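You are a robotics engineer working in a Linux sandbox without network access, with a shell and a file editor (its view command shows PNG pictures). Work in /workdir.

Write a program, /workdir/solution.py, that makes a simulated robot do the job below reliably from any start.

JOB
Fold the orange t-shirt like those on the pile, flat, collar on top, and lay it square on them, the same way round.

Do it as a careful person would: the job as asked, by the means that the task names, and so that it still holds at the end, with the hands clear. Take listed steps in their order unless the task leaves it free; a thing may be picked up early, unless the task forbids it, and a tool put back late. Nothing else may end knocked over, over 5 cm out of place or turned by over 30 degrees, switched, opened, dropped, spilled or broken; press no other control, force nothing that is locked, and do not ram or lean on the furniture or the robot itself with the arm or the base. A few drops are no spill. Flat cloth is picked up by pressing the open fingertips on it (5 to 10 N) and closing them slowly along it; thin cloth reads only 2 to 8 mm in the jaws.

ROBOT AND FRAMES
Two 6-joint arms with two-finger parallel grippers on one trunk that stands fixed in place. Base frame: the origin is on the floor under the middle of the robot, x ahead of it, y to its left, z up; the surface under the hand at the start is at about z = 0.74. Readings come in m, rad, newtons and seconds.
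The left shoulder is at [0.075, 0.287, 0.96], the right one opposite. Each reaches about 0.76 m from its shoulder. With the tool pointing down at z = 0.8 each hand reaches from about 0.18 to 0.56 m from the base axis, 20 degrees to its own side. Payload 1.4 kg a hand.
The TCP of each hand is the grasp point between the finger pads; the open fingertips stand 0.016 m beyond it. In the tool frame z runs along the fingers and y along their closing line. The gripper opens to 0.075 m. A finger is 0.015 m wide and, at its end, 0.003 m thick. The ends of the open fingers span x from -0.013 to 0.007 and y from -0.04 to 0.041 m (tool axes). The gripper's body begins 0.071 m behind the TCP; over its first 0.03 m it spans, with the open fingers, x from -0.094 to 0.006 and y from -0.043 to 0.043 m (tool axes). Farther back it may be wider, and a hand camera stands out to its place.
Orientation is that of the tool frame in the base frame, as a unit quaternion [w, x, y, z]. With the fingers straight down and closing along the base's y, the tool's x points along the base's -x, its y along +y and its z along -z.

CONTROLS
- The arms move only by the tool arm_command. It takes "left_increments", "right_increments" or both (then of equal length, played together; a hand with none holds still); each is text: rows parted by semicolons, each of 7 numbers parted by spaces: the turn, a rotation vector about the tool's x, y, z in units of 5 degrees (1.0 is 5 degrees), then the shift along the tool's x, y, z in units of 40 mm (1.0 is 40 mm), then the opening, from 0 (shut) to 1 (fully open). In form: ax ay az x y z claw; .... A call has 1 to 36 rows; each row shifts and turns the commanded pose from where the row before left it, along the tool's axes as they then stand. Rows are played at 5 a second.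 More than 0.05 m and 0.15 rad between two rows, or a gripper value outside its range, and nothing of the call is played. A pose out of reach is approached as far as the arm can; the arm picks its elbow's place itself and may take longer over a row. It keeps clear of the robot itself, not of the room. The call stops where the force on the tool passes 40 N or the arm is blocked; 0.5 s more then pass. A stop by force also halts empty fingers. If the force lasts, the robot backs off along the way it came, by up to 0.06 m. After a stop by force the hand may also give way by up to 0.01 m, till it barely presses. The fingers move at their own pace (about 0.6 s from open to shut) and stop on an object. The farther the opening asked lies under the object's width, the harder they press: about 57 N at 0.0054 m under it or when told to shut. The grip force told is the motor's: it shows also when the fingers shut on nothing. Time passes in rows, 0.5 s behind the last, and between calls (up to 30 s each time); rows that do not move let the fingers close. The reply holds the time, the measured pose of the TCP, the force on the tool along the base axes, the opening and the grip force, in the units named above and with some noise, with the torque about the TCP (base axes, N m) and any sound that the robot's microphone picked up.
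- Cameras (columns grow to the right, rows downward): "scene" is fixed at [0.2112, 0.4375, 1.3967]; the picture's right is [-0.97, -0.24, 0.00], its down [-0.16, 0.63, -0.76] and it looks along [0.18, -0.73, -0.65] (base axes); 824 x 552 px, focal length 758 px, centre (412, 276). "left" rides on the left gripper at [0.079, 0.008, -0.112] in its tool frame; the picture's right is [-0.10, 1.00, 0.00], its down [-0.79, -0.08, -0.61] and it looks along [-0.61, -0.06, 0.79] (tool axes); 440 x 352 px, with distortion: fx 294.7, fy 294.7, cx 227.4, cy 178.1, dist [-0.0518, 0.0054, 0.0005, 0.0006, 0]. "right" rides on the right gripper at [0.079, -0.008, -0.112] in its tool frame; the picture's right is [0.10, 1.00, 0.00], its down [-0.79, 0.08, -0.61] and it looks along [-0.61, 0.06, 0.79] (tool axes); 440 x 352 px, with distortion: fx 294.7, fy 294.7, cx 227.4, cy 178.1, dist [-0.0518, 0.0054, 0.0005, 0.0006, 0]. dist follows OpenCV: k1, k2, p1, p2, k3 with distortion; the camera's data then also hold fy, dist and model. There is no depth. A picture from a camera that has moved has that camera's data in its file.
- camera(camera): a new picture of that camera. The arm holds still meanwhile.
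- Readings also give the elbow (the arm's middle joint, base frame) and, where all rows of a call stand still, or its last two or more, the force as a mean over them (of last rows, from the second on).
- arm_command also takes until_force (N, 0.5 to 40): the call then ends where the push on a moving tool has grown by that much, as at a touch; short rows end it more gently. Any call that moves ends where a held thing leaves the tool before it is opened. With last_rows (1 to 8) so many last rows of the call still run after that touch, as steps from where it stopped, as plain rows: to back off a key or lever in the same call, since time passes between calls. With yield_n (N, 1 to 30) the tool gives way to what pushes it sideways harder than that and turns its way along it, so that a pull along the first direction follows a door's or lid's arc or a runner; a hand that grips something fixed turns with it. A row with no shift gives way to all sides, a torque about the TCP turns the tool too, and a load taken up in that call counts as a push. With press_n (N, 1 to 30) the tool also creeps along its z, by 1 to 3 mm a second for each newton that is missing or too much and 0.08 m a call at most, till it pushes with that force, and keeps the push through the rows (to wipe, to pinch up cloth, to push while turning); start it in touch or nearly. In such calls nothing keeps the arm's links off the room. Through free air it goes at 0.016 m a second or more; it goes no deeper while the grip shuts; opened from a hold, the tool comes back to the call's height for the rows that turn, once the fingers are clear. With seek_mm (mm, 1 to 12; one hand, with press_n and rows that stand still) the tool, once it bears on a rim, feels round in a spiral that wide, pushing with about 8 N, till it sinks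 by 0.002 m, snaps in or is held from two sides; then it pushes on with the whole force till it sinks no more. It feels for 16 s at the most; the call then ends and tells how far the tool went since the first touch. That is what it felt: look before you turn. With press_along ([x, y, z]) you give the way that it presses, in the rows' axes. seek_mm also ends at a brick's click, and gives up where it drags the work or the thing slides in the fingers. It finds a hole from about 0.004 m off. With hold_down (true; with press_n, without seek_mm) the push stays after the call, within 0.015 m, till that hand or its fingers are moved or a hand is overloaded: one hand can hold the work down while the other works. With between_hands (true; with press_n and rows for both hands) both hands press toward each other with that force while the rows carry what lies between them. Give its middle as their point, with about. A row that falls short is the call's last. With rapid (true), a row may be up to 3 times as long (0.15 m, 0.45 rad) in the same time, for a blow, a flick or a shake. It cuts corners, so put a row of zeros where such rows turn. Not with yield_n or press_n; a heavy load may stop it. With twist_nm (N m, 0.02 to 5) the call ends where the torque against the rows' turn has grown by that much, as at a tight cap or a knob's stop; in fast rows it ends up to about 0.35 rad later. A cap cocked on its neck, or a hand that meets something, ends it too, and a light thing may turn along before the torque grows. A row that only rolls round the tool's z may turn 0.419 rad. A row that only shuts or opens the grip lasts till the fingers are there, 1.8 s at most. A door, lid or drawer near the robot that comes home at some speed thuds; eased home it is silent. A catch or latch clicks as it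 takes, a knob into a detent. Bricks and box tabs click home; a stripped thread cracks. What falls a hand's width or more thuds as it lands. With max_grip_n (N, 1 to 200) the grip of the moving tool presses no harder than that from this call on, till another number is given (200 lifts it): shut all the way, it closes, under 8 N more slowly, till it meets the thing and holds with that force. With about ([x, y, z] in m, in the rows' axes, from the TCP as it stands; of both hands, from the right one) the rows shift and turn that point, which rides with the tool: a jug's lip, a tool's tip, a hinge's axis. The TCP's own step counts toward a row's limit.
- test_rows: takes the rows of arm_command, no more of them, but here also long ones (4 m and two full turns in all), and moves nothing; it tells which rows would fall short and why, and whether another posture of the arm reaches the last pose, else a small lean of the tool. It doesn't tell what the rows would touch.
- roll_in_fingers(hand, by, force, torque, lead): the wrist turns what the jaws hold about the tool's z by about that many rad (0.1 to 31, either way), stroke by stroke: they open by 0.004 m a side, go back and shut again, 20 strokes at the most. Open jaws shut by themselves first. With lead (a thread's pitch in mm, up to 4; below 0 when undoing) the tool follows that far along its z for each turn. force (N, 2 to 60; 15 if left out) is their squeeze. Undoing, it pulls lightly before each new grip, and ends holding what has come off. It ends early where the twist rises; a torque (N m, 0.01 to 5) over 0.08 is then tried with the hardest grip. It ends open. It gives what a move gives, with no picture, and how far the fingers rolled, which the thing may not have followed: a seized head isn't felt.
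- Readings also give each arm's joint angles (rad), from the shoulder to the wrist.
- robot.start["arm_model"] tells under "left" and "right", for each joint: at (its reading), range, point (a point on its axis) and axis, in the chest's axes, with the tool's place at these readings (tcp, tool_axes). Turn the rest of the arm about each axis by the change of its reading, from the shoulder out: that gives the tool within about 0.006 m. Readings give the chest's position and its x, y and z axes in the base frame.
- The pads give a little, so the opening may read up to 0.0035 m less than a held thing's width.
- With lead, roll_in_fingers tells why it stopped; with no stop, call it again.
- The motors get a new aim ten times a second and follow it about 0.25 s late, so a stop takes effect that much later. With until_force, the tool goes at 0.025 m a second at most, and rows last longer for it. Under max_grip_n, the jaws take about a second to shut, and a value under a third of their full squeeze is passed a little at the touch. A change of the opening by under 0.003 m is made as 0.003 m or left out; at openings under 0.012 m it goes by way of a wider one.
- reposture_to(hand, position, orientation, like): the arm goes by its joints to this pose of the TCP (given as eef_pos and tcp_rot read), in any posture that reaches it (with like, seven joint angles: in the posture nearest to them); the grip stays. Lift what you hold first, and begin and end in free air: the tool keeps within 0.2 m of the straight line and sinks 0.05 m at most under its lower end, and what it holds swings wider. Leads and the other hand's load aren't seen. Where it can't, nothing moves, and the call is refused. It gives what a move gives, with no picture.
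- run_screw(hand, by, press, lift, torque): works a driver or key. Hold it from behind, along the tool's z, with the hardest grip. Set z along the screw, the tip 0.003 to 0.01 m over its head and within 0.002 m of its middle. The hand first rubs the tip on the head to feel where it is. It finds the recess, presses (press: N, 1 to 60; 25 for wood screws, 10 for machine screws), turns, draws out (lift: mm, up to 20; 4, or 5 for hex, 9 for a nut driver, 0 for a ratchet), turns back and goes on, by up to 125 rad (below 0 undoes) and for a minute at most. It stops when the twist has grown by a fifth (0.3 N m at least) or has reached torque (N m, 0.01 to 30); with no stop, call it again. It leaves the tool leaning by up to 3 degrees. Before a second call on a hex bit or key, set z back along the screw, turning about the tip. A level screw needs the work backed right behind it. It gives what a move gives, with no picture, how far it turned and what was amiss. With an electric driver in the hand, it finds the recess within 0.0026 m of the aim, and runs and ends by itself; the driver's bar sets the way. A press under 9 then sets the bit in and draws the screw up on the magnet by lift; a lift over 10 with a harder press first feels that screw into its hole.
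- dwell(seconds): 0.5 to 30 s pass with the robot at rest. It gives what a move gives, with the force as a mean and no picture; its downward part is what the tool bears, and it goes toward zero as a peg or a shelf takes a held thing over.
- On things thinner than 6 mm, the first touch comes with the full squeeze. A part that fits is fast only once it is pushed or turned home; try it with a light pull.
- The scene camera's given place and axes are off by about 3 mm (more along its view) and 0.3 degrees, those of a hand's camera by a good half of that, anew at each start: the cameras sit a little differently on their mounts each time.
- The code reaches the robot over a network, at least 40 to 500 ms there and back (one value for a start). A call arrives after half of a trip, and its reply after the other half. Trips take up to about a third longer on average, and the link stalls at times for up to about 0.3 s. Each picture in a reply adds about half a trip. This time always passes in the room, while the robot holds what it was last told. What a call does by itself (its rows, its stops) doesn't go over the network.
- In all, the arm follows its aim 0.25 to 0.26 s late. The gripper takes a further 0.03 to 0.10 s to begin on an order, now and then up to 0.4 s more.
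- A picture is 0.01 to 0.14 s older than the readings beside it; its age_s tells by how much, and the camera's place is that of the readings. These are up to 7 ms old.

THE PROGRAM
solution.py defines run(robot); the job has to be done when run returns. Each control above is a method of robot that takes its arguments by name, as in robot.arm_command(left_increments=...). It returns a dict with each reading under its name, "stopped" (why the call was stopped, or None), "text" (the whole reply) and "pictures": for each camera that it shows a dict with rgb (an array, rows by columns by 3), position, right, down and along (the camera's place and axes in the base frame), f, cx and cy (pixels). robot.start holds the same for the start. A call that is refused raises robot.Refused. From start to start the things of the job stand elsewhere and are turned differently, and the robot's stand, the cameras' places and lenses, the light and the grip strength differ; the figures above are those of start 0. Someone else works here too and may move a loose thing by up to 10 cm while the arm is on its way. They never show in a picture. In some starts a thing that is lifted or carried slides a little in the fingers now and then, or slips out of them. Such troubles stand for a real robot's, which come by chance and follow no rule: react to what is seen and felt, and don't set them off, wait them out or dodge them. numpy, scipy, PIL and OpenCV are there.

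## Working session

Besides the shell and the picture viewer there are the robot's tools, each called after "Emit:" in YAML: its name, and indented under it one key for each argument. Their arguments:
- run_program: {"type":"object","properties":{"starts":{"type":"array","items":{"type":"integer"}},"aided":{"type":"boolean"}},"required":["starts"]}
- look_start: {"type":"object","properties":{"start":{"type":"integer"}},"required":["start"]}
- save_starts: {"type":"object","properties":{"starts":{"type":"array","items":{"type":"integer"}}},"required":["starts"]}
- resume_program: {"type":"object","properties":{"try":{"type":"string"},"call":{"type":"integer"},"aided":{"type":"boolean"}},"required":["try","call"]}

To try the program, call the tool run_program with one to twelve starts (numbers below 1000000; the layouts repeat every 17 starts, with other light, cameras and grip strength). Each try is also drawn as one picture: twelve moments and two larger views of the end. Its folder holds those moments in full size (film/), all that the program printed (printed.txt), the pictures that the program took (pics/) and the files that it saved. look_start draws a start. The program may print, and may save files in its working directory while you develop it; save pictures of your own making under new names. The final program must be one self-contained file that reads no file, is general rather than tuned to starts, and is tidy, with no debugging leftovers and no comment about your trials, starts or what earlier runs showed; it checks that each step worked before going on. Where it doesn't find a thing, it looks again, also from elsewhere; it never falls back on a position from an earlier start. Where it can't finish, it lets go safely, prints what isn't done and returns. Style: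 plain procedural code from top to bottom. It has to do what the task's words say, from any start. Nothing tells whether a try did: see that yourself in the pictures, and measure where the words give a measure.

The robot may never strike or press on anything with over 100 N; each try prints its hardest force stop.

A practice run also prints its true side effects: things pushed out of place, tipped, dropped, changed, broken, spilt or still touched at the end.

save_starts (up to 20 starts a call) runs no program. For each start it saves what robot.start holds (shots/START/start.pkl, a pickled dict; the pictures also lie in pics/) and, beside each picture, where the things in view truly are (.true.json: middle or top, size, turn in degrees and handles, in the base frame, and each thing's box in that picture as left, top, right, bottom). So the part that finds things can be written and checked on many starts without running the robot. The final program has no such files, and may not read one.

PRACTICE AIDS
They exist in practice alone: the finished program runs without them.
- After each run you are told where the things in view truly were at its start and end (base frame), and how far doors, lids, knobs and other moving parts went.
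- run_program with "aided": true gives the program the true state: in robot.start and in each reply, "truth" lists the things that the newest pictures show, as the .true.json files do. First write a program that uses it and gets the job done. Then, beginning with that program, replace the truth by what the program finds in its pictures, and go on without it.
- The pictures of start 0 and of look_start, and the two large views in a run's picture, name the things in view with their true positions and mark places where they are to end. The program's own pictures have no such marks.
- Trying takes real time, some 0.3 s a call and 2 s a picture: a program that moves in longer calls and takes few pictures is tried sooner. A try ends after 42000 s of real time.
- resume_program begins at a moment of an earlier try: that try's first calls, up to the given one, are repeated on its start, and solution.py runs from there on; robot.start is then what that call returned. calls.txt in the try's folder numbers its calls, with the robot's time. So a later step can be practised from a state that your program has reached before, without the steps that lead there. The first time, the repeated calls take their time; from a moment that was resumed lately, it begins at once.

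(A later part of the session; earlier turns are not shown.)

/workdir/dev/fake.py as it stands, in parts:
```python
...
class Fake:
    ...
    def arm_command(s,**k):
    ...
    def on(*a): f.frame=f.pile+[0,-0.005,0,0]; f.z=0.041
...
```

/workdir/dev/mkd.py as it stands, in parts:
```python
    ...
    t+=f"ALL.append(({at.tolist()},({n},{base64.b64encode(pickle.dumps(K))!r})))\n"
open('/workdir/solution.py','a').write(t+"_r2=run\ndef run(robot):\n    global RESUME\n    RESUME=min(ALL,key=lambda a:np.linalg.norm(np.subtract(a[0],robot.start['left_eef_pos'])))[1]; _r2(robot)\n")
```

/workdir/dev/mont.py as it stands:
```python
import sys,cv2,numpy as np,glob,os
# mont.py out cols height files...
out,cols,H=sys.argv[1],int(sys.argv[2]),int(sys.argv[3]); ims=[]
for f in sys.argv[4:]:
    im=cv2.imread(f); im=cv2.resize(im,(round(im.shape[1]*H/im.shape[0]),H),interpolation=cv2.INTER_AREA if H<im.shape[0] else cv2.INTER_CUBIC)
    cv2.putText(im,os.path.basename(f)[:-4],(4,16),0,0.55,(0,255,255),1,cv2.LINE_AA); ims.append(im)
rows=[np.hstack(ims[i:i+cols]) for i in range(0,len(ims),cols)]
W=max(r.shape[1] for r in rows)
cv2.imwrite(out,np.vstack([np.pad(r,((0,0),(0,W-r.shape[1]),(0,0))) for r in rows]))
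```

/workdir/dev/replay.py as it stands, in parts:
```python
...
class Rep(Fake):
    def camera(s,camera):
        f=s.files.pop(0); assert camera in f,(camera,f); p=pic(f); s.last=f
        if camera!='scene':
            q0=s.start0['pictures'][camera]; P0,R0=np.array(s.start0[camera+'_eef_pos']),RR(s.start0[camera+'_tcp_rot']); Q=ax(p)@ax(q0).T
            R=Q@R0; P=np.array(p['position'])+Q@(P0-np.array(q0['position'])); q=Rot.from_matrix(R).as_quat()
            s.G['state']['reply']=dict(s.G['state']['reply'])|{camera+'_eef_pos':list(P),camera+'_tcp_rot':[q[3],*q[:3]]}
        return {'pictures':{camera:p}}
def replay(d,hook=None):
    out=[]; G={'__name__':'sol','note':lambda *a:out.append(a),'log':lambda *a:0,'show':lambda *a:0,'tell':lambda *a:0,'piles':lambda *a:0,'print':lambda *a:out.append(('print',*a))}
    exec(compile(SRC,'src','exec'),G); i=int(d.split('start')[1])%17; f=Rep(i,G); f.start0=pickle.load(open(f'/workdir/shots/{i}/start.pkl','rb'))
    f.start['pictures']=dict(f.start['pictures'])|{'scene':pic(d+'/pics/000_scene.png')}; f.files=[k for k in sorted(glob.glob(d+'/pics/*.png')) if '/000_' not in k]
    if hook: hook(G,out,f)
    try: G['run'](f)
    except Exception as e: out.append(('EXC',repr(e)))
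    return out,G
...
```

View /tmp/m.png

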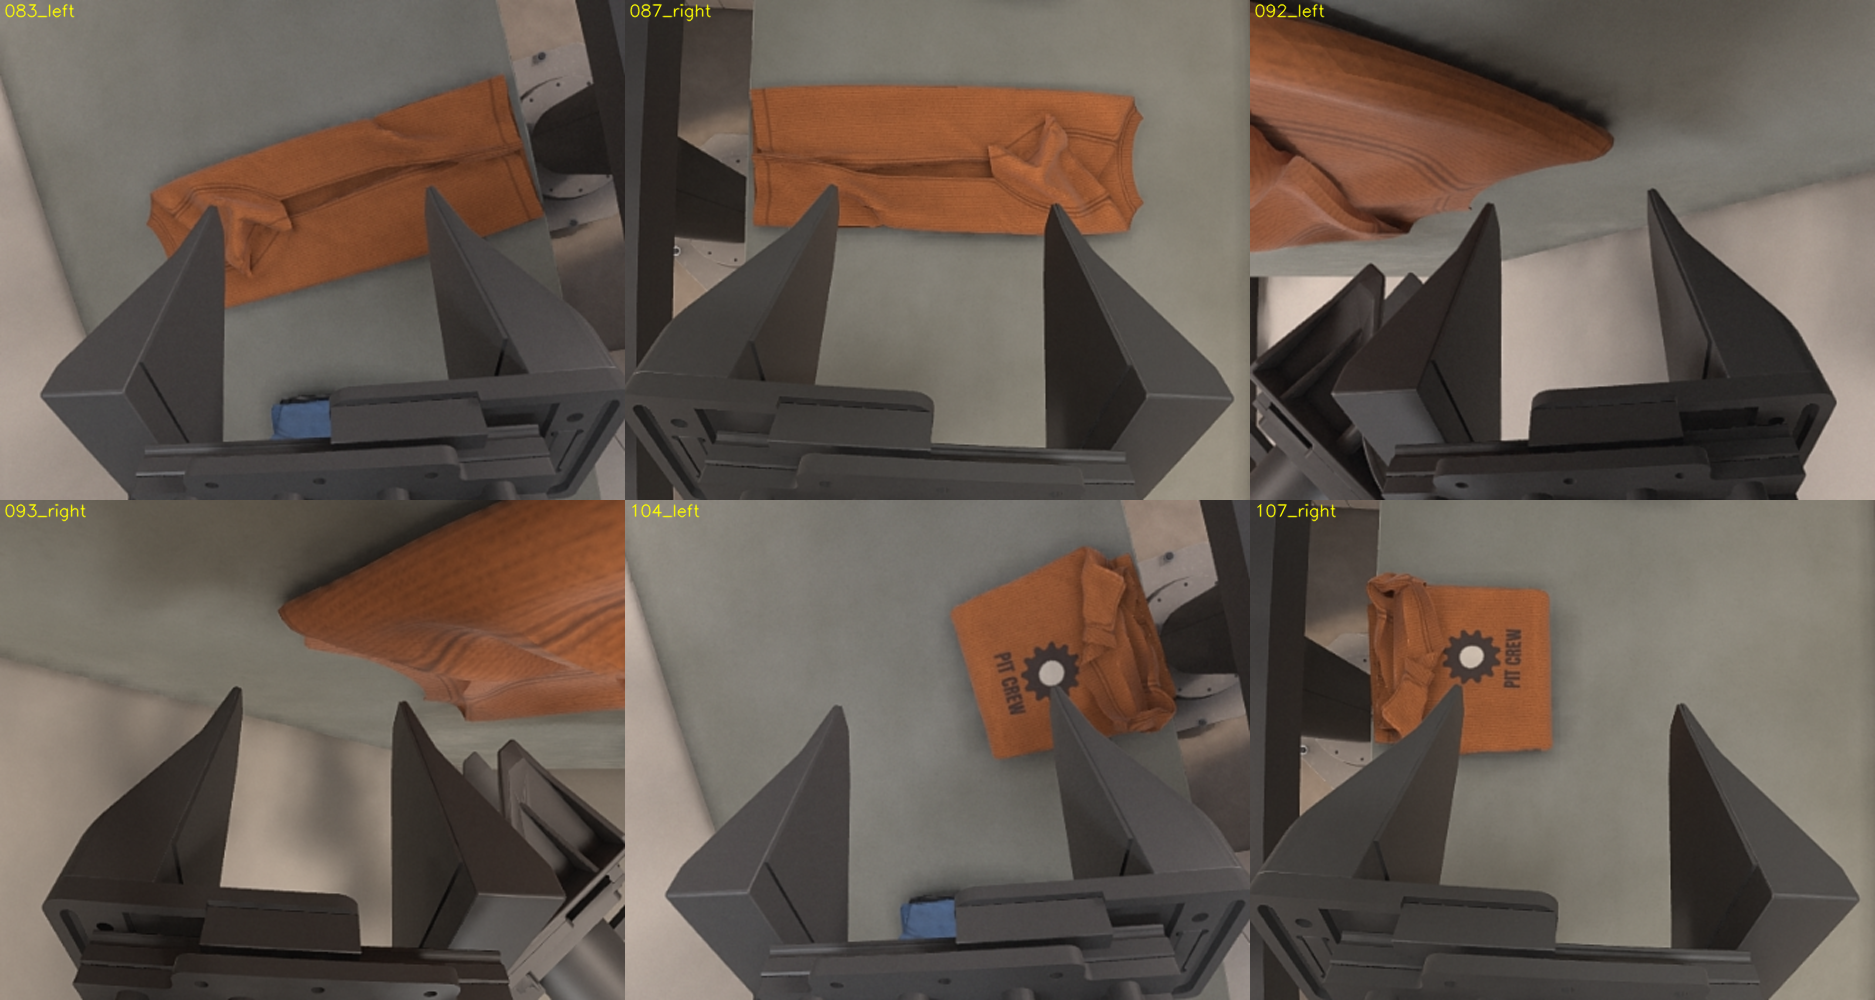

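View /workdir/runs/159_start292/film.png

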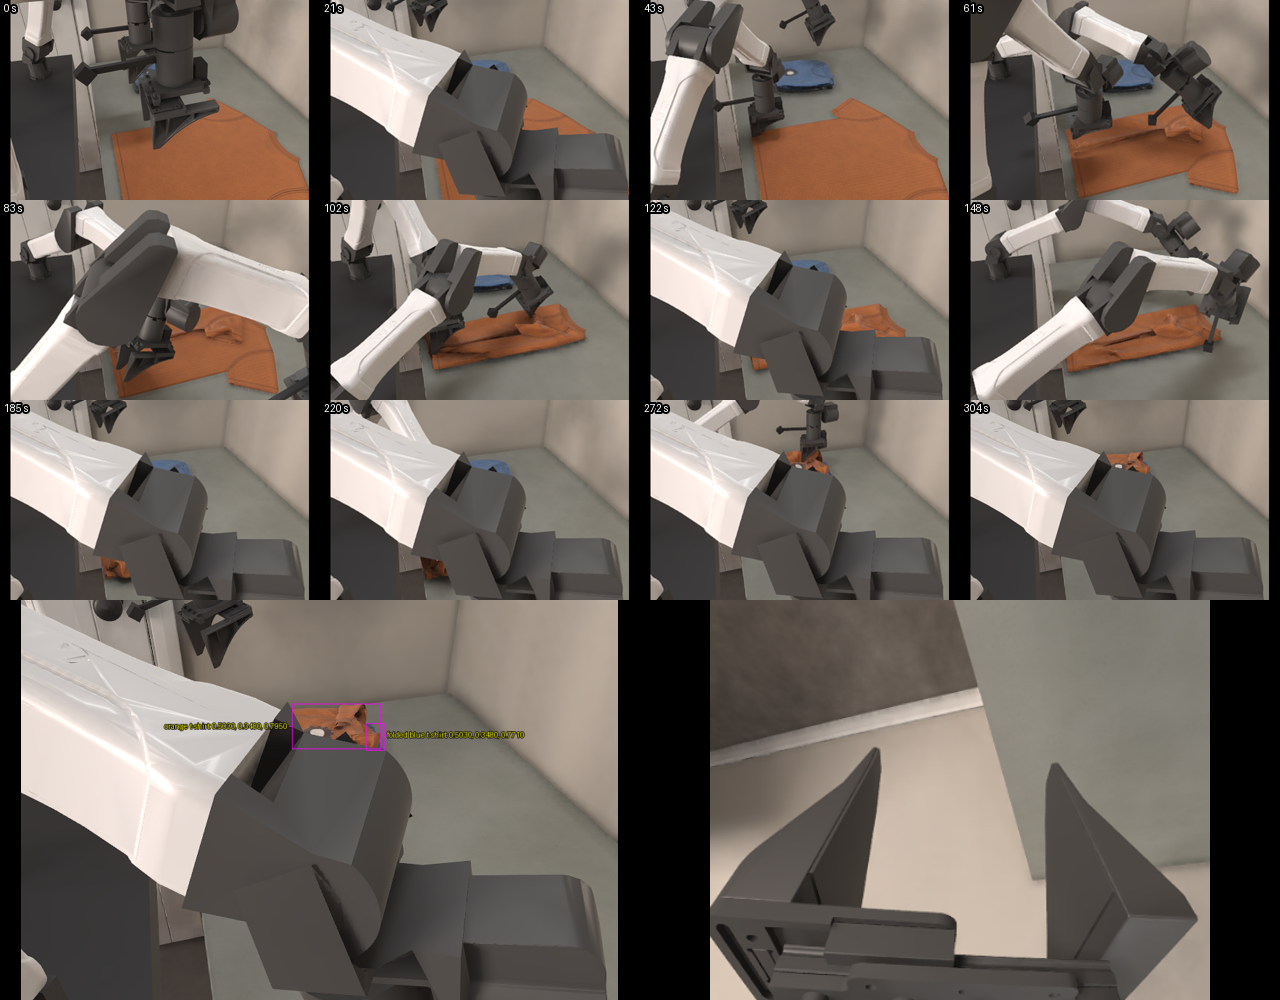

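```bash
cd /workdir/dev; cat src/c_cloth.py; cat t100.py; cat replay.py
```

```text
# ---------------------------------------------------------------- handling cloth

def plan_pinches(wishes, gap, lean=0.0, weights=(1, 8, 0.7)):
    """Pinches of edges for (spot, inward heading) wishes: one finger stands on spot, the other one closes toward it.

    Leaning outward, the hand puts more of its push on the outer finger. A repeated step leans a little differently.
    """
    goals, lean = {}, lean + (0, -2, 2)[state["repeats"] % 3]
    for hand, (spot, inward) in wishes.items():
        easy = 0.6 * bearing(spot - shoulder(hand)[:2])
        axes = tool(easy + (inward - easy) % 180 - 90, lean, inward)
        goals[hand] = [(np.r_[spot, TABLE + height] - heading(inward) * opening / 2, axes, opening)
                       for height, opening in ((0.04, gap), (-0.005, gap), (-0.005, 0.0))]
    grasps = {}
    for hand, poses in plan(goals, dict.fromkeys(goals, weights), 20).items():
        spot, inward = wishes[hand]
        axes = poses[1][1]
        across = unit(axes[:, 1] * [1, 1, 0]) * np.sign(axes[:, 1] @ heading(inward))
        grasps[hand] = {"spot": np.array(spot), "axes": axes, "across": across, "gap": gap,
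                        "outward": unit(spot - shoulder(hand)[:2])}
        log("   pinch", hand, np.round(spot, 3), "change", round(bearing(across) - inward), "lean", np.degrees(axes[2, 1]).round(), "tilt", np.degrees(np.arcsin(axes[2, 0])).round())  #D
    return grasps


def pinch_pose(grasp, height, gap=None, back=0.0):
    gap = grasp["gap"] if gap is None else gap
    tip = np.r_[grasp["spot"] - back * grasp["outward"], height] - grasp["across"] * gap / 2
    return tcp_for(tip, grasp["axes"], gap), grasp["axes"], gap


def goal_over(grasp, height):
    return tip_of(pinch_pose(grasp, TABLE + height)), grasp["axes"], grasp["gap"]


def poses_for(goals, weights=None):
    return {hand: path[0] for hand, path in plan({hand: [goal] for hand, goal in goals.items()}, weights).items()}


def hover(grasp, height=0.026):
    return [pinch_pose(grasp, TABLE + height)] * 2


def make_up_lag(hand):
    state["push"][hand] = state["command"][hand][0] - read_pose(hand)[0]


def settle(hand, shirt, spread=0.02):
    """Close over an edge of the shirt, see by how much the hand is off the place where it is thought to be."""
    view = take_view(hand)
    edges, height = edges_of(view, orange(view["rgb"]), 3), FORMS[shirt["form"]][2]
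    near = np.linalg.norm(on_plane(edges[0], camera_pose(view), height)[0] - true_pose(hand)[0][:2], axis=1) < 0.11
    edges, outline = (edges[0][near], edges[1][near]), placed(shirt["outline"], shirt["frame"])
    error, misses = fit_edges([edges], lambda x: ([camera_pose(view, error=x)], outline),
                              np.array([0.008] * 3 + [spread, spread, 0.0005]), height, 0.03)
    note("settle", hand, (error[3:5] * 1000).round(), round(share_on(misses), 2), len(misses[0]))  #D
    if len(misses[0]) < 25 or share_on(misses) < 0.4 or np.linalg.norm(error[3:]) > 0.055 * share_on(misses):
        raise Trouble(f"the shirt's edge is not under the {hand} hand")
    state["local"][hand] = error[3:]


def pinch(grasps, press=0.005, back=0.0):
    """From hovering, press the open fingertips on the table, and shut them with the inner one staying where it is.

    The fingertips of a stretched arm creep outward under the push; they are held back by so much.
    """
    feeling = dict(grasps)
    for hand in grasps:
        make_up_lag(hand)
    move({hand: [pinch_pose(grasp, TABLE + z, None, back / 3) for z in (0.012, 0.003, -0.004)]
          for hand, grasp in grasps.items()})
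    for depth in (0.004, 0.009, 0.014, 0.019):
        for hand in list(feeling):
            height = tip_of(true_pose(hand))[2] - TABLE
            log("   touch", hand, round(height * 1000, 1), depth)  #D
            if height + depth > 0.004:
                state["local"][hand][2] += 0.001 - height
                state["push"][hand][2] = np.clip(state["push"][hand][2], -0.004, 0)
                del feeling[hand]
        if not feeling:
            break
        move({hand: [pinch_pose(grasp, TABLE - depth - 0.005, None, back / 3)] for hand, grasp in feeling.items()})
    move({hand: [pinch_pose(grasp, TABLE - press, grasp["gap"] * (1 - shut), back * min(1, 0.5 + shut))
                 for shut in np.r_[np.linspace(0, 1, 8), 1]] for hand, grasp in grasps.items()})
    for hand in grasps:
        state["push"][hand] = np.zeros(3)
    check_hold(grasps, 0.0011)


def check_hold(hands, least=0.0007):
    for hand in hands:
        if gap_of(hand) < least:
            state["misses"].append(hand)
            raise Trouble(f"the {hand} hand has no hold of the shirt")


def brush_off(tip, axes, onward):
    """Goals that let go at tip and stroke the pinched bit of cloth flat on the way out, rising clear of the stand."""
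    return [(np.maximum(tip + onward * far + UP * high, [STAND_FRONT + 0.06 if high > 0.01 else 0, -1, 0]), axes, 0.014)
            for far, high in ((0, 0), (0, 0), (0.015, 0.002), (0.03, 0.005), (0.036, 0.03), (0.036, 0.07))]


def let_go():
    """Open the hands where they are, raise those that are low, and take them aside."""
    for hand in HANDS:
        state["push"][hand] = np.zeros(3)
        position, axes, held = true_pose(hand)
        if position[2] < 0.9:
            gap, eased = max(held, 0.03), position + 0.004 * UP
            clear = np.maximum(tip_of((position, axes, gap)) + 0.09 * UP, [0.24, -1, 0])
            with suppress(Trouble):
                move({hand: [(eased, axes, held)] + [(eased, axes, gap)] * 3 + [(position + 0.03 * UP, axes, gap)]})
            with suppress(Trouble):
                move(plan({hand: [(clear, axes, gap)]}))
    park()
import replay as R,sys,glob,numpy as np
np.set_printoptions(precision=3,suppress=True,linewidth=200)
def one(d):
    R.SRC=open(d+'/solution.py').read(); T=[]
    def hook(G,out,f):
        p=G['pinch']; h=G['fold_in_half']; on=[]
        def half(shirt): on.append(shirt); h(shirt)
        def pinch(grasps,*a,**k):
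            if not on: return p(grasps,*a,**k)
            S=G['state']; t='hem %.3f'%on[0]['frame'][0]
            for hand,g in grasps.items():
                G['make_up_lag'](hand); c=G['to_command'](hand,G['pinch_pose'](g,0.752,None,0.0047)); ang,st=G['joints'](hand,c[0],c[1])
                t+=f" | {hand[0]} loc {(S['local'][hand][:2]*1e3).round()} push {(S['push'][hand]*1e3).round()} {np.linalg.norm(S['push'][hand])*1e3:.0f} st {st*1e3:.0f} w {ang[3:].round(2)}"
            T.append(t); raise SystemError
        G['pinch']=pinch; G['fold_in_half']=half
    R.replay(d,hook); return d[-3:],*T
if __name__=='__main__':
    from multiprocessing import Pool
    with Pool(2) as P:
        for r in P.imap(one,[k for a in sys.argv[1:] for k in sorted(glob.glob('/workdir/runs/'+a))]): print(*r)
# replay.py runs... : feed the saved pictures of final-build runs to the dev build, to see what it measured
import sys,glob,json,os,pickle,numpy as np,cv2
from fake import Fake,RR,Rot
SRC=''.join(open(f'/workdir/dev/src/{f}.py').read() for f in ('a_arm','b_see','c_cloth','d_job'))
def pic(f):
    p=json.load(open(f[:-3]+'json')); p['rgb']=cv2.imread(f)[...,::-1].copy(); return p
def ax(p):
    u,_,v=np.linalg.svd(np.array([p['right'],p['down'],p['along']]).T); return u@v
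class Rep(Fake):
    def camera(s,camera):
        f=s.files.pop(0); assert camera in f,(camera,f); p=pic(f); s.last=f
        if camera!='scene':
            q0=s.start0['pictures'][camera]; P0,R0=np.array(s.start0[camera+'_eef_pos']),RR(s.start0[camera+'_tcp_rot']); Q=ax(p)@ax(q0).T
            R=Q@R0; P=np.array(p['position'])+Q@(P0-np.array(q0['position'])); q=Rot.from_matrix(R).as_quat()
            s.G['state']['reply']=dict(s.G['state']['reply'])|{camera+'_eef_pos':list(P),camera+'_tcp_rot':[q[3],*q[:3]]}
        return {'pictures':{camera:p}}
def replay(d,hook=None):
    out=[]; G={'__name__':'sol','note':lambda *a:out.append(a),'log':lambda *a:0,'show':lambda *a:0,'tell':lambda *a:0,'piles':lambda *a:0,'print':lambda *a:out.append(('print',*a))}
    exec(compile(SRC,'src','exec'),G); i=int(d.split('start')[1])%17; f=Rep(i,G); f.start0=pickle.load(open(f'/workdir/shots/{i}/start.pkl','rb'))
    f.start['pictures']=dict(f.start['pictures'])|{'scene':pic(d+'/pics/000_scene.png')}; f.files=[k for k in sorted(glob.glob(d+'/pics/*.png')) if '/000_' not in k]
    if hook: hook(G,out,f)
    try: G['run'](f)
    except Exception as e: out.append(('EXC',repr(e)))
    return out,G
def hook(G,out,f):
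    def slide_of(pile):
        view, beyond = G['take_view']("left"), np.arange(-0.03, 0.06, 0.0005)
        spots = np.stack(np.meshgrid(np.arange(0, 0.051, 0.01), pile["outline"][1, 1] - 0.005 + beyond, indexing="ij"), -1)
        where, shown = G['pixels_of'](view, np.dstack([G['placed'](spots, pile["frame"]), np.full(spots.shape[:2], 0.781)]))
        votes = np.where(G['blue'](view["rgb"]), 1, G['orange'](view["rgb"]) - 1)[where] * shown
        m=np.median(beyond[votes.cumsum(1).argmax(1)]); out.append(('raw',round(m*1000))); return max(0,m)
    G['slide_of']=slide_of
    g=G['draw_on_pile']
    def draw(shirt,pile):
        out.append(('draw',(G['offset_from'](shirt['frame'],pile['frame'])*[1000,1000,1]).round().tolist(),(shirt['outline'][2]*2000).round().tolist(),round(shirt['outline'][1,1]*2000))); f.shirt=shirt; g(shirt,pile)
    G['draw_on_pile']=draw
    c=G['check_place']
    def check(view,thing,colour,height,least):
        c(view,thing,colour,height,least)
        e=G['edges_of'](view,colour(view['rgb']),2); pts=G['within'](G['on_plane'](e[0],G['camera_pose'](view),height)[0],thing['frame'])*1000
        s=1 if colour is G['orange'] else -1; k=(np.abs(pts[:,0]-20)<30)&(pts[:,1]*s>60)
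        out.append(('edge',colour.__name__[0],round(np.median(pts[k,1])-s*thing['outline'][1,1]*1000) if k.any() else None))
    G['check_place']=check
def one(d):
    out,G=replay(d,hook); return d[-12:],[(o[0],*[np.round(np.array(k)*[1000,1000,1]).tolist() for k in o[2:3]]) if o[:2]==('off','pile') else o for o in out if o[0] in('raw','draw','edge','EXC') or o[:2]==('off','pile')]
if __name__=='__main__':
    from multiprocessing import Pool
    with Pool(2) as P:
        for n,o in P.imap(one,[k for a in sys.argv[1:] for k in sorted(glob.glob('/workdir/runs/'+a))]): print(n,*[' '.join(map(str,k)) for k in o],sep=' | ')
```

```bash
cd /workdir/dev; time python3 t100.py '159*'; sed -n 66,80p ../runs/159_start292/calls.txt; cat src/a_arm.py
```

```text
285 hem 0.224 | l loc [-3. -7.] push [ 3. -1. -1.] 3 st 505 w [ 0.4  -0.37  0.32] | r loc [4. 1.] push [ 0. -0. -1.] 1 st 497 w [ 0.32  0.38 -0.4 ]
287 hem 0.223 | l loc [ 1. -2.] push [-1.  2.  4.] 5 st 500 w [ 0.3  -0.41  0.38] | r loc [-7.  4.] push [ 2. -0. -2.] 3 st 503 w [ 0.36  0.33 -0.33]
289 hem 0.195 | l loc [2. 0.] push [-4. -0. -2.] 5 st 496 w [ 0.47 -0.32  0.45] | r loc [-17.   4.] push [1. 1. 2.] 2 st 501 w [ 0.5   0.31 -0.35]
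291 hem 0.170 | l loc [12. -1.] push [-0. -0. -2.] 2 st 459 w [ 0.21 -0.34  0.42] | r loc [0. 0.] push [ 2. -3. -1.] 4 st 500 w [ 0.65  0.23 -0.37]
292 hem 0.224 | l loc [ 3. -6.] push [ 1. -1.  1.] 2 st 497 w [ 0.37 -0.36  0.44] | r loc [5. 9.] push [ 3. -4. -3.] 6 st 496 w [ 0.33  0.44 -0.42]
293 hem 0.225 | l loc [-0. -2.] push [ 312.   85. -326.] 459 st 859 w [ 0.26 -0.5   0.51] | r loc [0. 1.] push [ 276.   33. -322.] 426 st 835 w [ 0.2   0.4  -0.41]
296 hem 0.185 | l loc [3. 1.] push [ 4. -1. -3.] 5 st 500 w [ 0.59 -0.22  0.37] | r loc [10. -0.] push [2. 2. 2.] 3 st 482 w [ 0.32  0.4  -0.42]
297 hem 0.185 | l loc [6. 7.] push [ 3. -3.  6.] 7 st 494 w [ 0.38 -0.4   0.52] | r loc [-5. -4.] push [ 2.  2. -4.] 5 st 500 w [ 0.69  0.18 -0.32]
299 hem 0.222 | l loc [ 7. -5.] push [-4. -1.  3.] 5 st 497 w [ 0.45 -0.34  0.43] | r loc [-6. 15.] push [-0.  2. -6.] 6 st 500 w [ 0.39  0.36 -0.37]
300 hem 0.217 | l loc [ 2. -3.] push [6. 1. 0.] 6 st 502 w [ 0.43 -0.33  0.39] | r loc [10. -3.] push [ 2. -0. -2.] 3 st 493 w [ 0.3   0.35 -0.35]
303 hem 0.201 | l loc [-8.  4.] push [-1. -1.  1.] 2 st 499 w [ 0.45 -0.32  0.39] | r loc [-2. -9.] push [ 4. -1.  7.] 8 st 497 w [ 0.49  0.31 -0.36]
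305 hem 0.201 | l loc [ 9. -1.] push [ 2. -2. -0.] 3 st 494 w [ 0.39 -0.33  0.41] | r loc [-4. -2.] push [-0.  2. -0.] 2 st 504 w [ 0.47  0.3  -0.36]
66 140.3 s arm_command
67 140.5 s camera
68 144.2 s arm_command
69 148.3 s arm_command
70 149.4 s arm_command
71 149.6 s camera
72 149.9 s camera
73 151.4 s arm_command
74 152.3 s arm_command
75 154.8 s arm_command
76 155.7 s arm_command
77 161.0 s arm_command
78 162.9 s arm_command
79 167.7 s arm_command
80 174.4 s arm_command
"""Fold the orange t-shirt and lay it square on the pile.

Both hands fold in its left side, its right side and its upper half. The left hand then evens up the pile's side,
slides the shirt beside it, turned the pile's way round, draws it on to the pile, pushes the pile's top back if that
was dragged along, and pats the shirt flat. A look after each step tells what comes next.
"""
from contextlib import suppress

import cv2
import numpy as np
from scipy.linalg import block_diag
from scipy.spatial.transform import Rotation

HANDS = ("left", "right")
SIDE = {"left": 1, "right": -1}
OTHER = {"left": "right", "right": "left"}
TABLE = 0.74
PILE_TOP = TABLE + 0.041
OPEN = 0.075
UP = np.array([0.0, 0.0, 1.0])

state = {}


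class Trouble(Exception):
    """A step has failed; the text tells what is not done."""


# ---------------------------------------------------------------- geometry

def turn(vector):
    return Rotation.from_rotvec(vector).as_matrix()


def heading(degrees):
    return np.array([np.cos(np.radians(degrees)), np.sin(np.radians(degrees)), 0.0])


def bearing(vector):
    return np.degrees(np.arctan2(vector[1], vector[0]))


def wrapped(angle):
    return (angle + np.pi) % (2 * np.pi) - np.pi


def unit(vector):
    return vector / (np.linalg.norm(vector, axis=-1, keepdims=True) + 1e-12)


def tool(yaw, tilt=0.0, toward=None):
    """Fingers down and closing across the heading yaw; their tips lean by tilt toward a heading."""
    axis = heading((yaw if toward is None else toward) - 90)
    return turn(np.radians(tilt) * axis) @ turn(np.radians(yaw) * UP) @ np.diag([-1.0, 1.0, -1.0])


def placed(outline, frame):
    """An outline's points on the table for a frame (x, y, yaw in rad, scale)."""
    c, s = np.cos(frame[2]), np.sin(frame[2])
    return frame[:2] + frame[3] * np.asarray(outline) @ np.array([[c, s], [-s, c]])


def within(points, frame):
    """Points on the table as along and across a frame."""
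    return placed(np.asarray(points)[..., :2] - frame[:2], np.array([0, 0, -frame[2], 1]))


def blend(a, b, share):
    return a @ turn(share * Rotation.from_matrix(a.T @ b).as_rotvec())


# ---------------------------------------------------------------- the arms' build

UPPER_ARM, FOREARM, FOREARM_BEND = 0.264, 0.2523, 0.2409
WRIST, HAND_LENGTH, HAND_OFFSET = 0.074, 0.1664, 0.0439
# Balls that stand for the hand: x, y, z (tool axes), radius, and the way that they follow the opening.
HAND_BALLS = np.array([[x, s * y, z, radius, s * follows] for s in (-1, 1) for x, y, z, radius, follows in (
    (0.003, 0.002, 0.011, 0.01, 0.5), (-0.002, 0.018, -0.02, 0.012, 0.5), (-0.062, 0.023, -0.057, 0.008, 0.5),
    (-0.004, 0.051, -0.053, 0.014, 0), (-0.085, 0.051, -0.068, 0.012, 0))]
    + [[-0.05, 0, -0.11, 0.028, 0], [-0.046, 0, -0.17, 0.036, 0],
       [0.089, 0, -0.125, 0.012, 0], [0.028, 0, -0.115, 0.013, 0]])
FINGERTIPS = [0, 5]
SAG = np.array([0, 0.01, 0, 0.025, 0, 0])
STAND_FRONT, STAND_TOP = 0.163, 0.864
WALL_RANGE = 0.58, 0.74


def shoulder(hand):
    return np.array([0.06, 0.3 * SIDE[hand], 0.96])


def joints(hand, position, axes):
    """Joint angles for tool poses, and how far the elbow has to stretch."""
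    x, y, z = axes[..., 0], axes[..., 1], axes[..., 2]
    wrist = position - HAND_LENGTH * z - HAND_OFFSET * x - shoulder(hand)
    swing = np.arctan2(wrist[..., 1], wrist[..., 0])
    c, s = np.cos(swing), np.sin(swing)
    pitch = np.arctan2(-z[..., 2], z[..., 0] * c + z[..., 1] * s)
    yaw = np.arcsin(np.clip(z[..., 1] * c - z[..., 0] * s, -1, 1))
    back = np.stack([np.sin(pitch) * c, np.sin(pitch) * s, np.cos(pitch)], -1)
    roll = np.arctan2((y * back).sum(-1), -(x * back).sum(-1))
    out = np.hypot(wrist[..., 0], wrist[..., 1]) - 0.02 - WRIST * np.cos(pitch)
    high = wrist[..., 2] + WRIST * np.sin(pitch)
    stretch = np.hypot(out, high)
    span, rise = np.clip(stretch, 0.05, UPPER_ARM + FOREARM - 1e-6), np.arctan2(high, out)
    upper = rise + np.arccos(np.clip((UPPER_ARM ** 2 + span ** 2 - FOREARM ** 2) / (2 * UPPER_ARM * span), -1, 1))
    fore = rise - np.arccos(np.clip((FOREARM ** 2 + span ** 2 - UPPER_ARM ** 2) / (2 * FOREARM * span), -1, 1))
    fore = fore - FOREARM_BEND
    return np.stack([swing, np.pi / 2 - upper, upper - fore, pitch + fore, yaw, roll], -1), stretch


def links_of(hand, angles):
    """The places of shoulder, elbow and wrist, the way the wrist points, and the normal of the arm's plane."""
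    swing, lift, elbow, pitch = (angles[..., k, None] for k in range(4))
    out = np.cos(swing) * [1, 0, 0] + np.sin(swing) * [0, 1, 0]
    upper = np.pi / 2 - lift
    fore = upper - elbow
    ways = [np.cos(a) * out + np.sin(a) * UP for a in (upper, fore + FOREARM_BEND, fore - pitch)]
    root = shoulder(hand) + 0.02 * out
    bend = root + UPPER_ARM * ways[0]
    return root, bend, bend + FOREARM * ways[1], ways[2], np.cross(UP, out)


def tool_pose(hand, angles):
    """Tool poses for joint angles."""
    _, _, wrist, way, across = links_of(hand, angles)
    yaw, roll = angles[..., 4, None], angles[..., 5, None]
    back = np.cross(way, across)
    z = np.cos(yaw) * way + np.sin(yaw) * across
    x = -np.cos(roll) * back + np.sin(roll) * np.cross(back, z)
    return wrist + WRIST * way + HAND_LENGTH * z + HAND_OFFSET * x, np.stack([x, np.cross(z, x), z], -1)


def balls_of(hand, position, axes, gap):
    """Centres and radii of balls that fill the hand and the arm, for true poses, as the controller sees them."""
    angles = joints(hand, position - state["local"][hand], axes)[0] - state["offsets"][hand]
    position, axes = tool_pose(hand, angles)
    local = HAND_BALLS[:, :3] + np.multiply.outer(gap, HAND_BALLS[:, 4:] * [0, 1, 0])
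    root, bend, wrist, way, across = links_of(hand, angles)
    arm = [(wrist, 0.03), (wrist + WRIST * way + 0.063 * np.cross(way, across), 0.036), (bend, 0.07)]
    arm += [(bend + f * (wrist - bend), 0.045) for f in (0.25, 0.5, 0.75)]
    arm += [(bend + f * (root - bend), 0.045) for f in (0.25, 0.5)]
    centres = np.concatenate([position[..., None, :] + np.einsum("...ij,...kj->...ki", axes, local),
                              np.stack([centre for centre, _ in arm], -2)], -2)
    return centres, np.r_[HAND_BALLS[:, 3], [radius for _, radius in arm]]


def overlaps(a, b):
    """By how many metres each pair from two sets of balls is closer than it should be."""
    apart = np.linalg.norm(a[0][..., :, None, :] - b[0][..., None, :, :], axis=-1)
    return (0.018 + a[1][:, None] + b[1] - apart).reshape(*apart.shape[:-2], -1)


def shifted(hand, position, axes, offsets):
    """The pose that results when the joints stand off by these angles."""
    angles = joints(hand, position, axes)[0]
    (p0, r0), (p1, r1) = tool_pose(hand, angles), tool_pose(hand, angles + offsets)
    return position + p1 - p0, r1 @ np.swapaxes(r0, -1, -2) @ axes


def strains(hand, position, axes, gap):
    """By how many metres true poses overstep the arm's reach, its joints' ends, the stand, table, pile and wall."""
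    angles, stretch = joints(hand, position - state["local"][hand], axes)
    angles = angles - state["offsets"][hand]
    centres, radii = balls = balls_of(hand, position, axes, gap)
    front, top = centres[..., 0] - STAND_FRONT - 0.004, centres[..., 2] - STAND_TOP - 0.009
    stand = np.where((front > 0) & (top > 0), np.hypot(front, top), np.maximum(front, top))
    table = np.delete(TABLE - 0.004 + radii - centres[..., 2], FINGERTIPS, -1)
    if "pile" in state:
        beyond = np.abs(within(centres[..., :len(HAND_BALLS), :], state["pile"]["frame"])) - state["pile"]["outline"][2]
        beyond = np.concatenate([beyond, centres[..., :len(HAND_BALLS), 2:] - PILE_TOP], -1)
        clear = np.linalg.norm(np.maximum(beyond, 0), axis=-1) + np.minimum(beyond.max(-1), 0)
        wall = np.clip(state["pile"]["frame"][1] + 0.21, *WALL_RANGE)
        table = np.concatenate([table, HAND_BALLS[:, 3] - 0.004 - clear, centres[..., 1] + radii - wall], -1)
    reach = np.stack([0.19 - stretch, stretch - 0.508, 0.2 * (-1.2 - angles[..., 1])], -1)
    return np.concatenate([reach, 0.2 * (np.abs(angles[..., 3:]) - [1.5, 1.45, 2.0]), radii - stand, table], -1), balls


def tcp_for(tip, axes, gap=0.0):
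    """The TCP that puts the middle between the fingertips over tip, their lowest corner at its height."""
    lever = axes @ np.array([-0.003, 0, 0.016])
    lever[..., 2] -= 0.01 * np.abs(axes[..., 2, 0]) + (gap / 2 + 0.002) * np.abs(axes[..., 2, 1])
    return tip - lever


def tip_of(pose):
    return pose[0] - tcp_for(np.zeros(3), pose[1], pose[2])


def plan(goals, weights=None, smooth=1.0):
    """Poses for each hand's list of (tip, axes, gap) goals, turned no more than reach and room call for.

    A hand's weights tell how much a turn about the vertical, the tool's x and the tool's y is shunned.
    """
    hands, count = list(goals), max(len(path) for path in goals.values())
    tips, wanted, gaps = ({hand: np.array([path[min(k, len(path) - 1)][part] for k in range(count)])
                           for hand, path in goals.items()} for part in range(3))
    size = 3 * len(hands)

    def poses_of(turns):
        poses, shape = {}, (*turns.shape[:-1], 3, 3)
        for k, hand in enumerate(hands):
            yaw, lean, tilt = (turn((turns[..., 3 * k + i, None] * axis).reshape(-1, 3)).reshape(shape)
                               for i, axis in enumerate((UP, [1, 0, 0], [0, 1, 0])))
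            axes = yaw @ wanted[hand] @ lean @ tilt
            poses[hand] = tcp_for(tips[hand], axes, gaps[hand]), axes, gaps[hand]
        return poses

    def faults_of(turns):
        faults, balls = zip(*[strains(hand, *pose) for hand, pose in poses_of(turns).items()])
        return np.concatenate(faults + ((overlaps(*balls),) if len(balls) == 2 else ()), -1)

    prior = np.kron(np.eye(count), np.diag(np.ravel([(weights or {}).get(hand, (1, 1, 1)) for hand in hands]) ** 2))
    steps = np.kron(np.diff(np.eye(count), axis=0), np.eye(size))
    prior = prior + smooth ** 2 * steps.T @ steps
    turns = np.zeros((count, size))
    for round_ in range(45):
        faults = faults_of(turns + 1e-4 * np.eye(size + 1, size, -1)[:, None])
        softness = 0.0012 + 0.01 * 0.85 ** round_
        costs = 0.15 * np.logaddexp(0, faults / softness)
        slopes = (costs[1:] - costs[0]) / 1e-4
        normal = prior + block_diag(*np.einsum("ink,jnk->nij", slopes, slopes))
        step = -np.linalg.solve(normal, prior @ turns.ravel() + np.einsum("ink,nk->ni", slopes, costs[0]).ravel())
        turns += 0.6 * step.reshape(count, size) / max(1, np.abs(step).max() / 0.25)
    worst = faults_of(turns).max(-1)
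    if worst.max() > 0.004:
        places = ", ".join(f"{hand} hand at {tips[hand][worst.argmax()].round(2)}" for hand in hands)
        raise Trouble(f"out of reach: {places}")
    return {hand: list(zip(*poses)) for hand, poses in poses_of(turns).items()}


# ---------------------------------------------------------------- moving

def read_pose(hand):
    w, x, y, z = state["reply"][hand + "_tcp_rot"]
    return np.array(state["reply"][hand + "_eef_pos"]), Rotation.from_quat([x, y, z, w]).as_matrix()


def gap_of(hand):
    return state["reply"][hand + "_finger_gap"]


def true_pose(hand):
    position, axes = shifted(hand, *read_pose(hand), state["offsets"][hand])
    return position + state["local"][hand], axes, gap_of(hand)


def to_command(hand, pose):
    position, axes = shifted(hand, pose[0] - state["local"][hand], pose[1], -state["offsets"][hand])
    return position + state["push"][hand], axes, pose[2]


def aim_of(hand):
    """The true pose that the hand was last sent to."""
    position, axes, gap = state["command"][hand]
    position, axes = shifted(hand, position - state["push"][hand], axes, state["offsets"][hand])
    return position + state["local"][hand], axes, gap


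def rows_between(a, b, step):
    angle = Rotation.from_matrix(a[1].T @ b[1]).magnitude()
    return max(1, int(np.ceil(max(np.linalg.norm(b[0] - a[0]) / step, angle / 0.145) - 0.02)))


def move(paths, step=0.04):
    """Lead the hands through their lists of true poses (TCP, axes, gap), in step with each other."""
    length = max(len(path) for path in paths.values())
    poses = {hand: [state["command"][hand]] for hand in paths}
    for k in range(length):
        goals = {hand: to_command(hand, path[min(k, len(path) - 1)]) for hand, path in paths.items()}
        count = max(rows_between(poses[hand][-1], goals[hand], step) for hand in paths)
        for hand, b in goals.items():
            a = poses[hand][-1]
            poses[hand] += [(a[0] + (b[0] - a[0]) * f, blend(a[1], b[1], f), a[2] + (b[2] - a[2]) * f)
                            for f in np.arange(1, count + 1) / count]
    for first in range(0, len(next(iter(poses.values()))) - 1, 36):
        parts = {hand: poses[hand][first:first + 37] for hand in paths}
        rows = {hand + "_increments": ";".join(map(row_text, part, part[1:])) for hand, part in parts.items()}
        state["command"] |= {hand: part[-1] for hand, part in parts.items()}  #D
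        reply = state["reply"] = state["robot"].arm_command(**rows)
        state["command"] |= {hand: part[-1] for hand, part in parts.items()}
        short = max(np.linalg.norm(read_pose(hand)[0] - state["command"][hand][0]) for hand in paths)
        if reply["stopped"] or ("out of reach" in reply["text"] and short > 0.02):
            for hand in paths:
                state["command"][hand] = (*read_pose(hand), state["command"][hand][2])
            raise Trouble(f"the arm fell short of its way ({reply['stopped'] or 'out of reach'})")


def row_text(a, b):
    angles = np.degrees(Rotation.from_matrix(a[1].T @ b[1]).as_rotvec()) / 5
    shift = a[1].T @ (b[0] - a[0]) / 0.04
    return " ".join(f"{value:.5f}" for value in (*angles, *shift, np.clip(b[2] / OPEN, 0, 1)))


def travel(goals):
    """Take empty hands to these poses by evenly turning joints, keeping them off the table."""
    paths = {}
    for hand, goal in goals.items():
        state["local"][hand], state["push"][hand] = np.zeros(3), np.zeros(3)
        start = aim_of(hand)
        a, b = joints(hand, *start[:2])[0], joints(hand, *goal[:2])[0]
        positions, axes = tool_pose(hand, a + (b - a) * np.linspace(0, 1, 121)[1:-1, None])
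        positions[:, 2] = np.maximum(positions[:, 2], min(start[0][2], goal[0][2], 0.9))
        paths[hand] = [start] + [(p, r, goal[2]) for p, r in zip(positions, axes)] + [goal]
    keep = [0]
    for k in range(1, 120):
        if any(rows_between(path[keep[-1]], path[k + 1], 0.045) > 1 for path in paths.values()):
            keep.append(k)
    move({hand: [path[k] for k in keep[1:] + [120]] for hand, path in paths.items()}, 0.048)


def parked(hand):
    return np.array([0.3, 0.45 * SIDE[hand], 0.95]), tool(20 * SIDE[hand], 15), OPEN


def park(hands=HANDS):
    away = [hand for hand in hands if np.linalg.norm(aim_of(hand)[0] - parked(hand)[0]) > 0.03]
    if away:
        travel({hand: parked(hand) for hand in away})


def begin(robot):
    state.update(robot=robot, reply=robot.start, offsets={}, local={}, push={}, command={}, repeats=0, misses=[])
    for hand in HANDS:
        state["offsets"][hand] = SAG.copy()
        state["local"][hand], state["push"][hand] = np.zeros(3), np.zeros(3)
        state["command"][hand] = (*read_pose(hand), min(gap_of(hand), OPEN))

real	0m36.181s
user	1m5.961s
sys	0m0.708s
```

```bash
cd /workdir/runs/159_start292/pics; python3 - <<'E'
import cv2,numpy as np
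a=cv2.imread('104_left.png')[20:200,220:400]; b=cv2.imread('107_right.png')[30:210,60:240]; c=cv2.imread('137_left.png')[30:210,145:325]
cv2.imwrite('/tmp/z.png',np.hstack([cv2.resize(k,None,fx=3.4,fy=3.4,interpolation=cv2.INTER_CUBIC) for k in (a,b,c)]))
E
```

```text
(no output)
```

View /tmp/z.png

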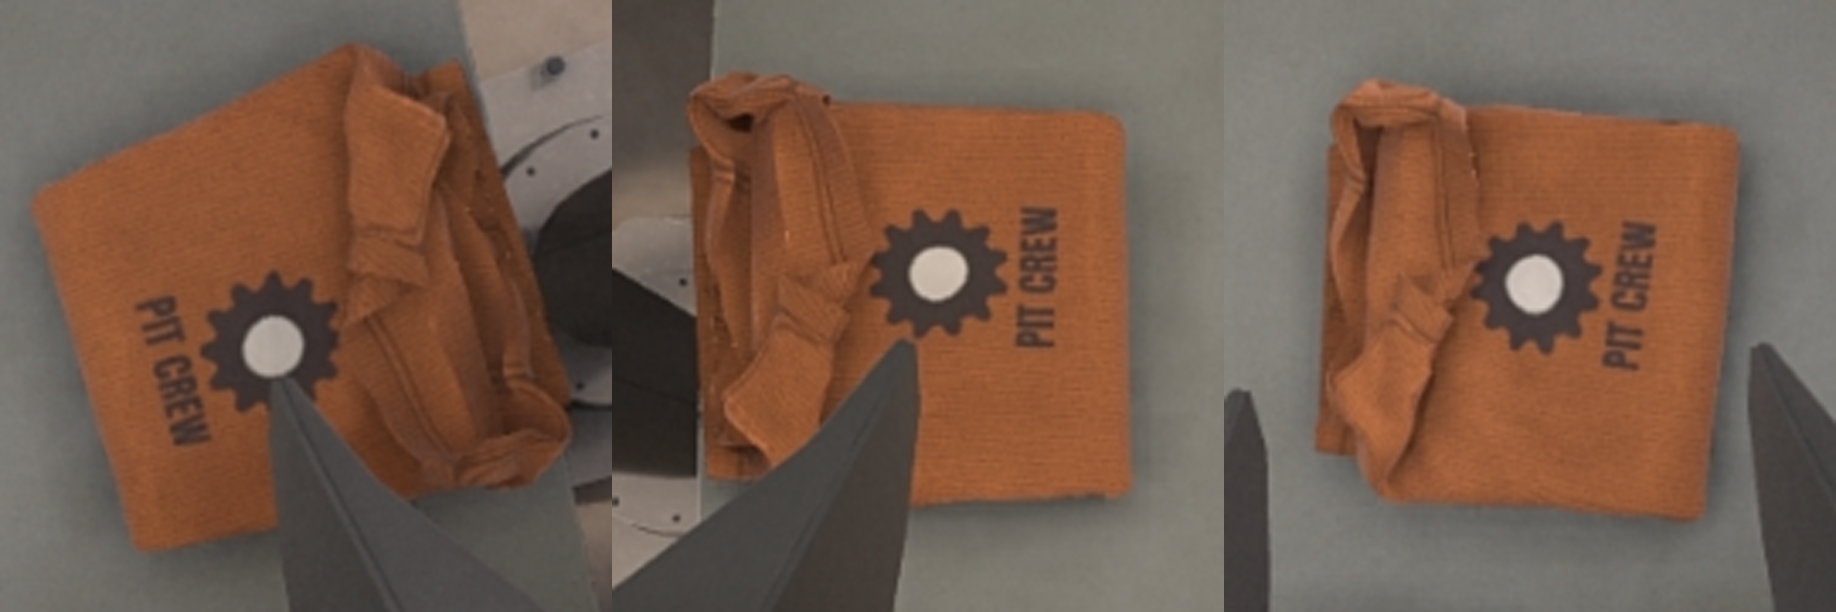

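```bash
cd /workdir/dev; cmp ../solution.py old/final_159.py; cat > t101.py <<'E'
import replay as R,sys,json
d='/workdir/runs/159_start292'; R.SRC=open(d+'/solution.py').read(); L=[]
def hook(G,out,f):
    a=f.arm_command; c=f.camera; h=G['fold_in_half']; on=[]
    def arm(**k):
        if on: L.append(k)
        if len(L)>16: raise SystemError
        return a(**k)
    def half(s): on.append(1); h(s); L.append('end')
    f.arm_command=arm; G['fold_in_half']=half
R.replay(d,hook)
for k in L: print(k if k=='end' else {n:len(v.split(';')) for n,v in k.items()})
e=L.index('end'); rows=L[e-3:e]+L[e+1:e+2]
open('/workdir/solution.py','w').write('''ROWS=%r
def look(robot,cams=("left","right")):
    for c in cams: r=robot.camera(camera=c)
    print(r["t"],[(r[h+"_eef_pos"],r[h+"_finger_gap"]) for h in ("left","right")])
def part(k,a,b): return {n:";".join(v.split(";")[a:b]) for n,v in k.items()}
def run(robot):
    t=robot.start["t"]; print(t,[(robot.start[h+"_eef_pos"],robot.start[h+"_finger_gap"]) for h in ("left","right")])
    def look(cams=("left","right")):
        for c in cams: robot.camera(camera=c)
    def go(k):
        r=robot.arm_command(**k); print(r["t"],[(r[h+"_eef_pos"],r[h+"_finger_gap"]) for h in ("left","right")])
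    look(("left","right","scene"))
    if t<158:
        go(ROWS[0]); go(part(ROWS[1],0,6)); look(("left","right","scene")); go(part(ROWS[1],6,13)); look(("left","right","scene")); go(part(ROWS[1],13,40)); look(("left","right","scene"))
    go(ROWS[2]); look(("left","right","scene"))
'''%(rows,))
E
python3 t101.py
```

```text
{'left_increments': 14, 'right_increments': 14}
{'left_increments': 2, 'right_increments': 2}
{'left_increments': 3, 'right_increments': 3}
{'left_increments': 9, 'right_increments': 9}
{'left_increments': 1, 'right_increments': 1}
{'left_increments': 22, 'right_increments': 22}
{'left_increments': 6, 'right_increments': 6}
end
{'right_increments': 20}
{'left_increments': 30}
{'left_increments': 12}
{'right_increments': 12}
{'right_increments': 14}
{'left_increments': 18}
{'left_increments': 7}
{'left_increments': 3}
{'left_increments': 11}
```

Emit:
resume_program:
  try: "159_start292"
  call: 75

```text
start 292: the program ran to its end; ended at 169 s after 20 calls; force stops 0; side effects: none; picture: runs/160_start292/film.png
truly, at the start (base frame, m): orange t-shirt middle [0.514, -0.114, 0.742], its own corners (two of the hem, then the upper outer ends) [[0.252, -0.293, 0.742], [0.257, 0.071, 0.742], [0.644, 0.158, 0.743], [0.637, -0.39, 0.743]], the middle of its top edge [0.738, -0.117, 0.742], 100% lying open; folded blue t-shirt middle [0.501, 0.345, 0.771], turned -96.0 degrees; folded grey t-shirt middle [0.502, 0.341, 0.75], turned -97.0 degrees
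truly, at the end (base frame, m): orange t-shirt middle [0.342, 0.006, 0.754], its own corners (two of the hem, then the upper outer ends) [[0.237, -0.015, 0.758], [0.238, -0.024, 0.749], [0.305, -0.039, 0.758], [0.335, 0.02, 0.749]], the middle of its top edge [0.235, 0.016, 0.752], 26% lying open; folded blue t-shirt middle [0.501, 0.345, 0.771], turned -96.0 degrees; folded grey t-shirt middle [0.502, 0.341, 0.75], turned -97.0 degrees
154.8 [([0.6581, 0.0844, 0.7575], 0.0036), ([0.6548, -0.075, 0.7576], 0.003)]
156.6 [([0.6621, 0.0806, 0.7628], 0.0036), ([0.654, -0.0679, 0.7624], 0.003)]
158.7 [([0.5825, 0.0915, 0.8372], 0.0036), ([0.5765, -0.0668, 0.8379], 0.003)]
161.7 [([0.4619, 0.0908, 0.8438], 0.0036), ([0.4525, -0.0568, 0.8417], 0.003)]
165.2 [([0.2749, 0.0965, 0.7795], 0.0036), ([0.2628, -0.0573, 0.7777], 0.003)]
168.0 [([0.2609, 0.1234, 0.8438], 0.0135), ([0.2547, -0.0843, 0.8456], 0.0139)]
```

```bash
cd /workdir/runs/160_start292/pics; ls *.png | tr '\n' ' '; python3 /workdir/dev/mont.py /tmp/m.png 3 330 $(ls *.png | grep -v '^000')
```

```text
098_left.png 099_right.png 100_scene.png 103_left.png 104_right.png 105_scene.png 107_left.png 108_right.png 109_scene.png 111_left.png 112_right.png 113_scene.png 115_left.png 116_right.png 117_scene.png 
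```

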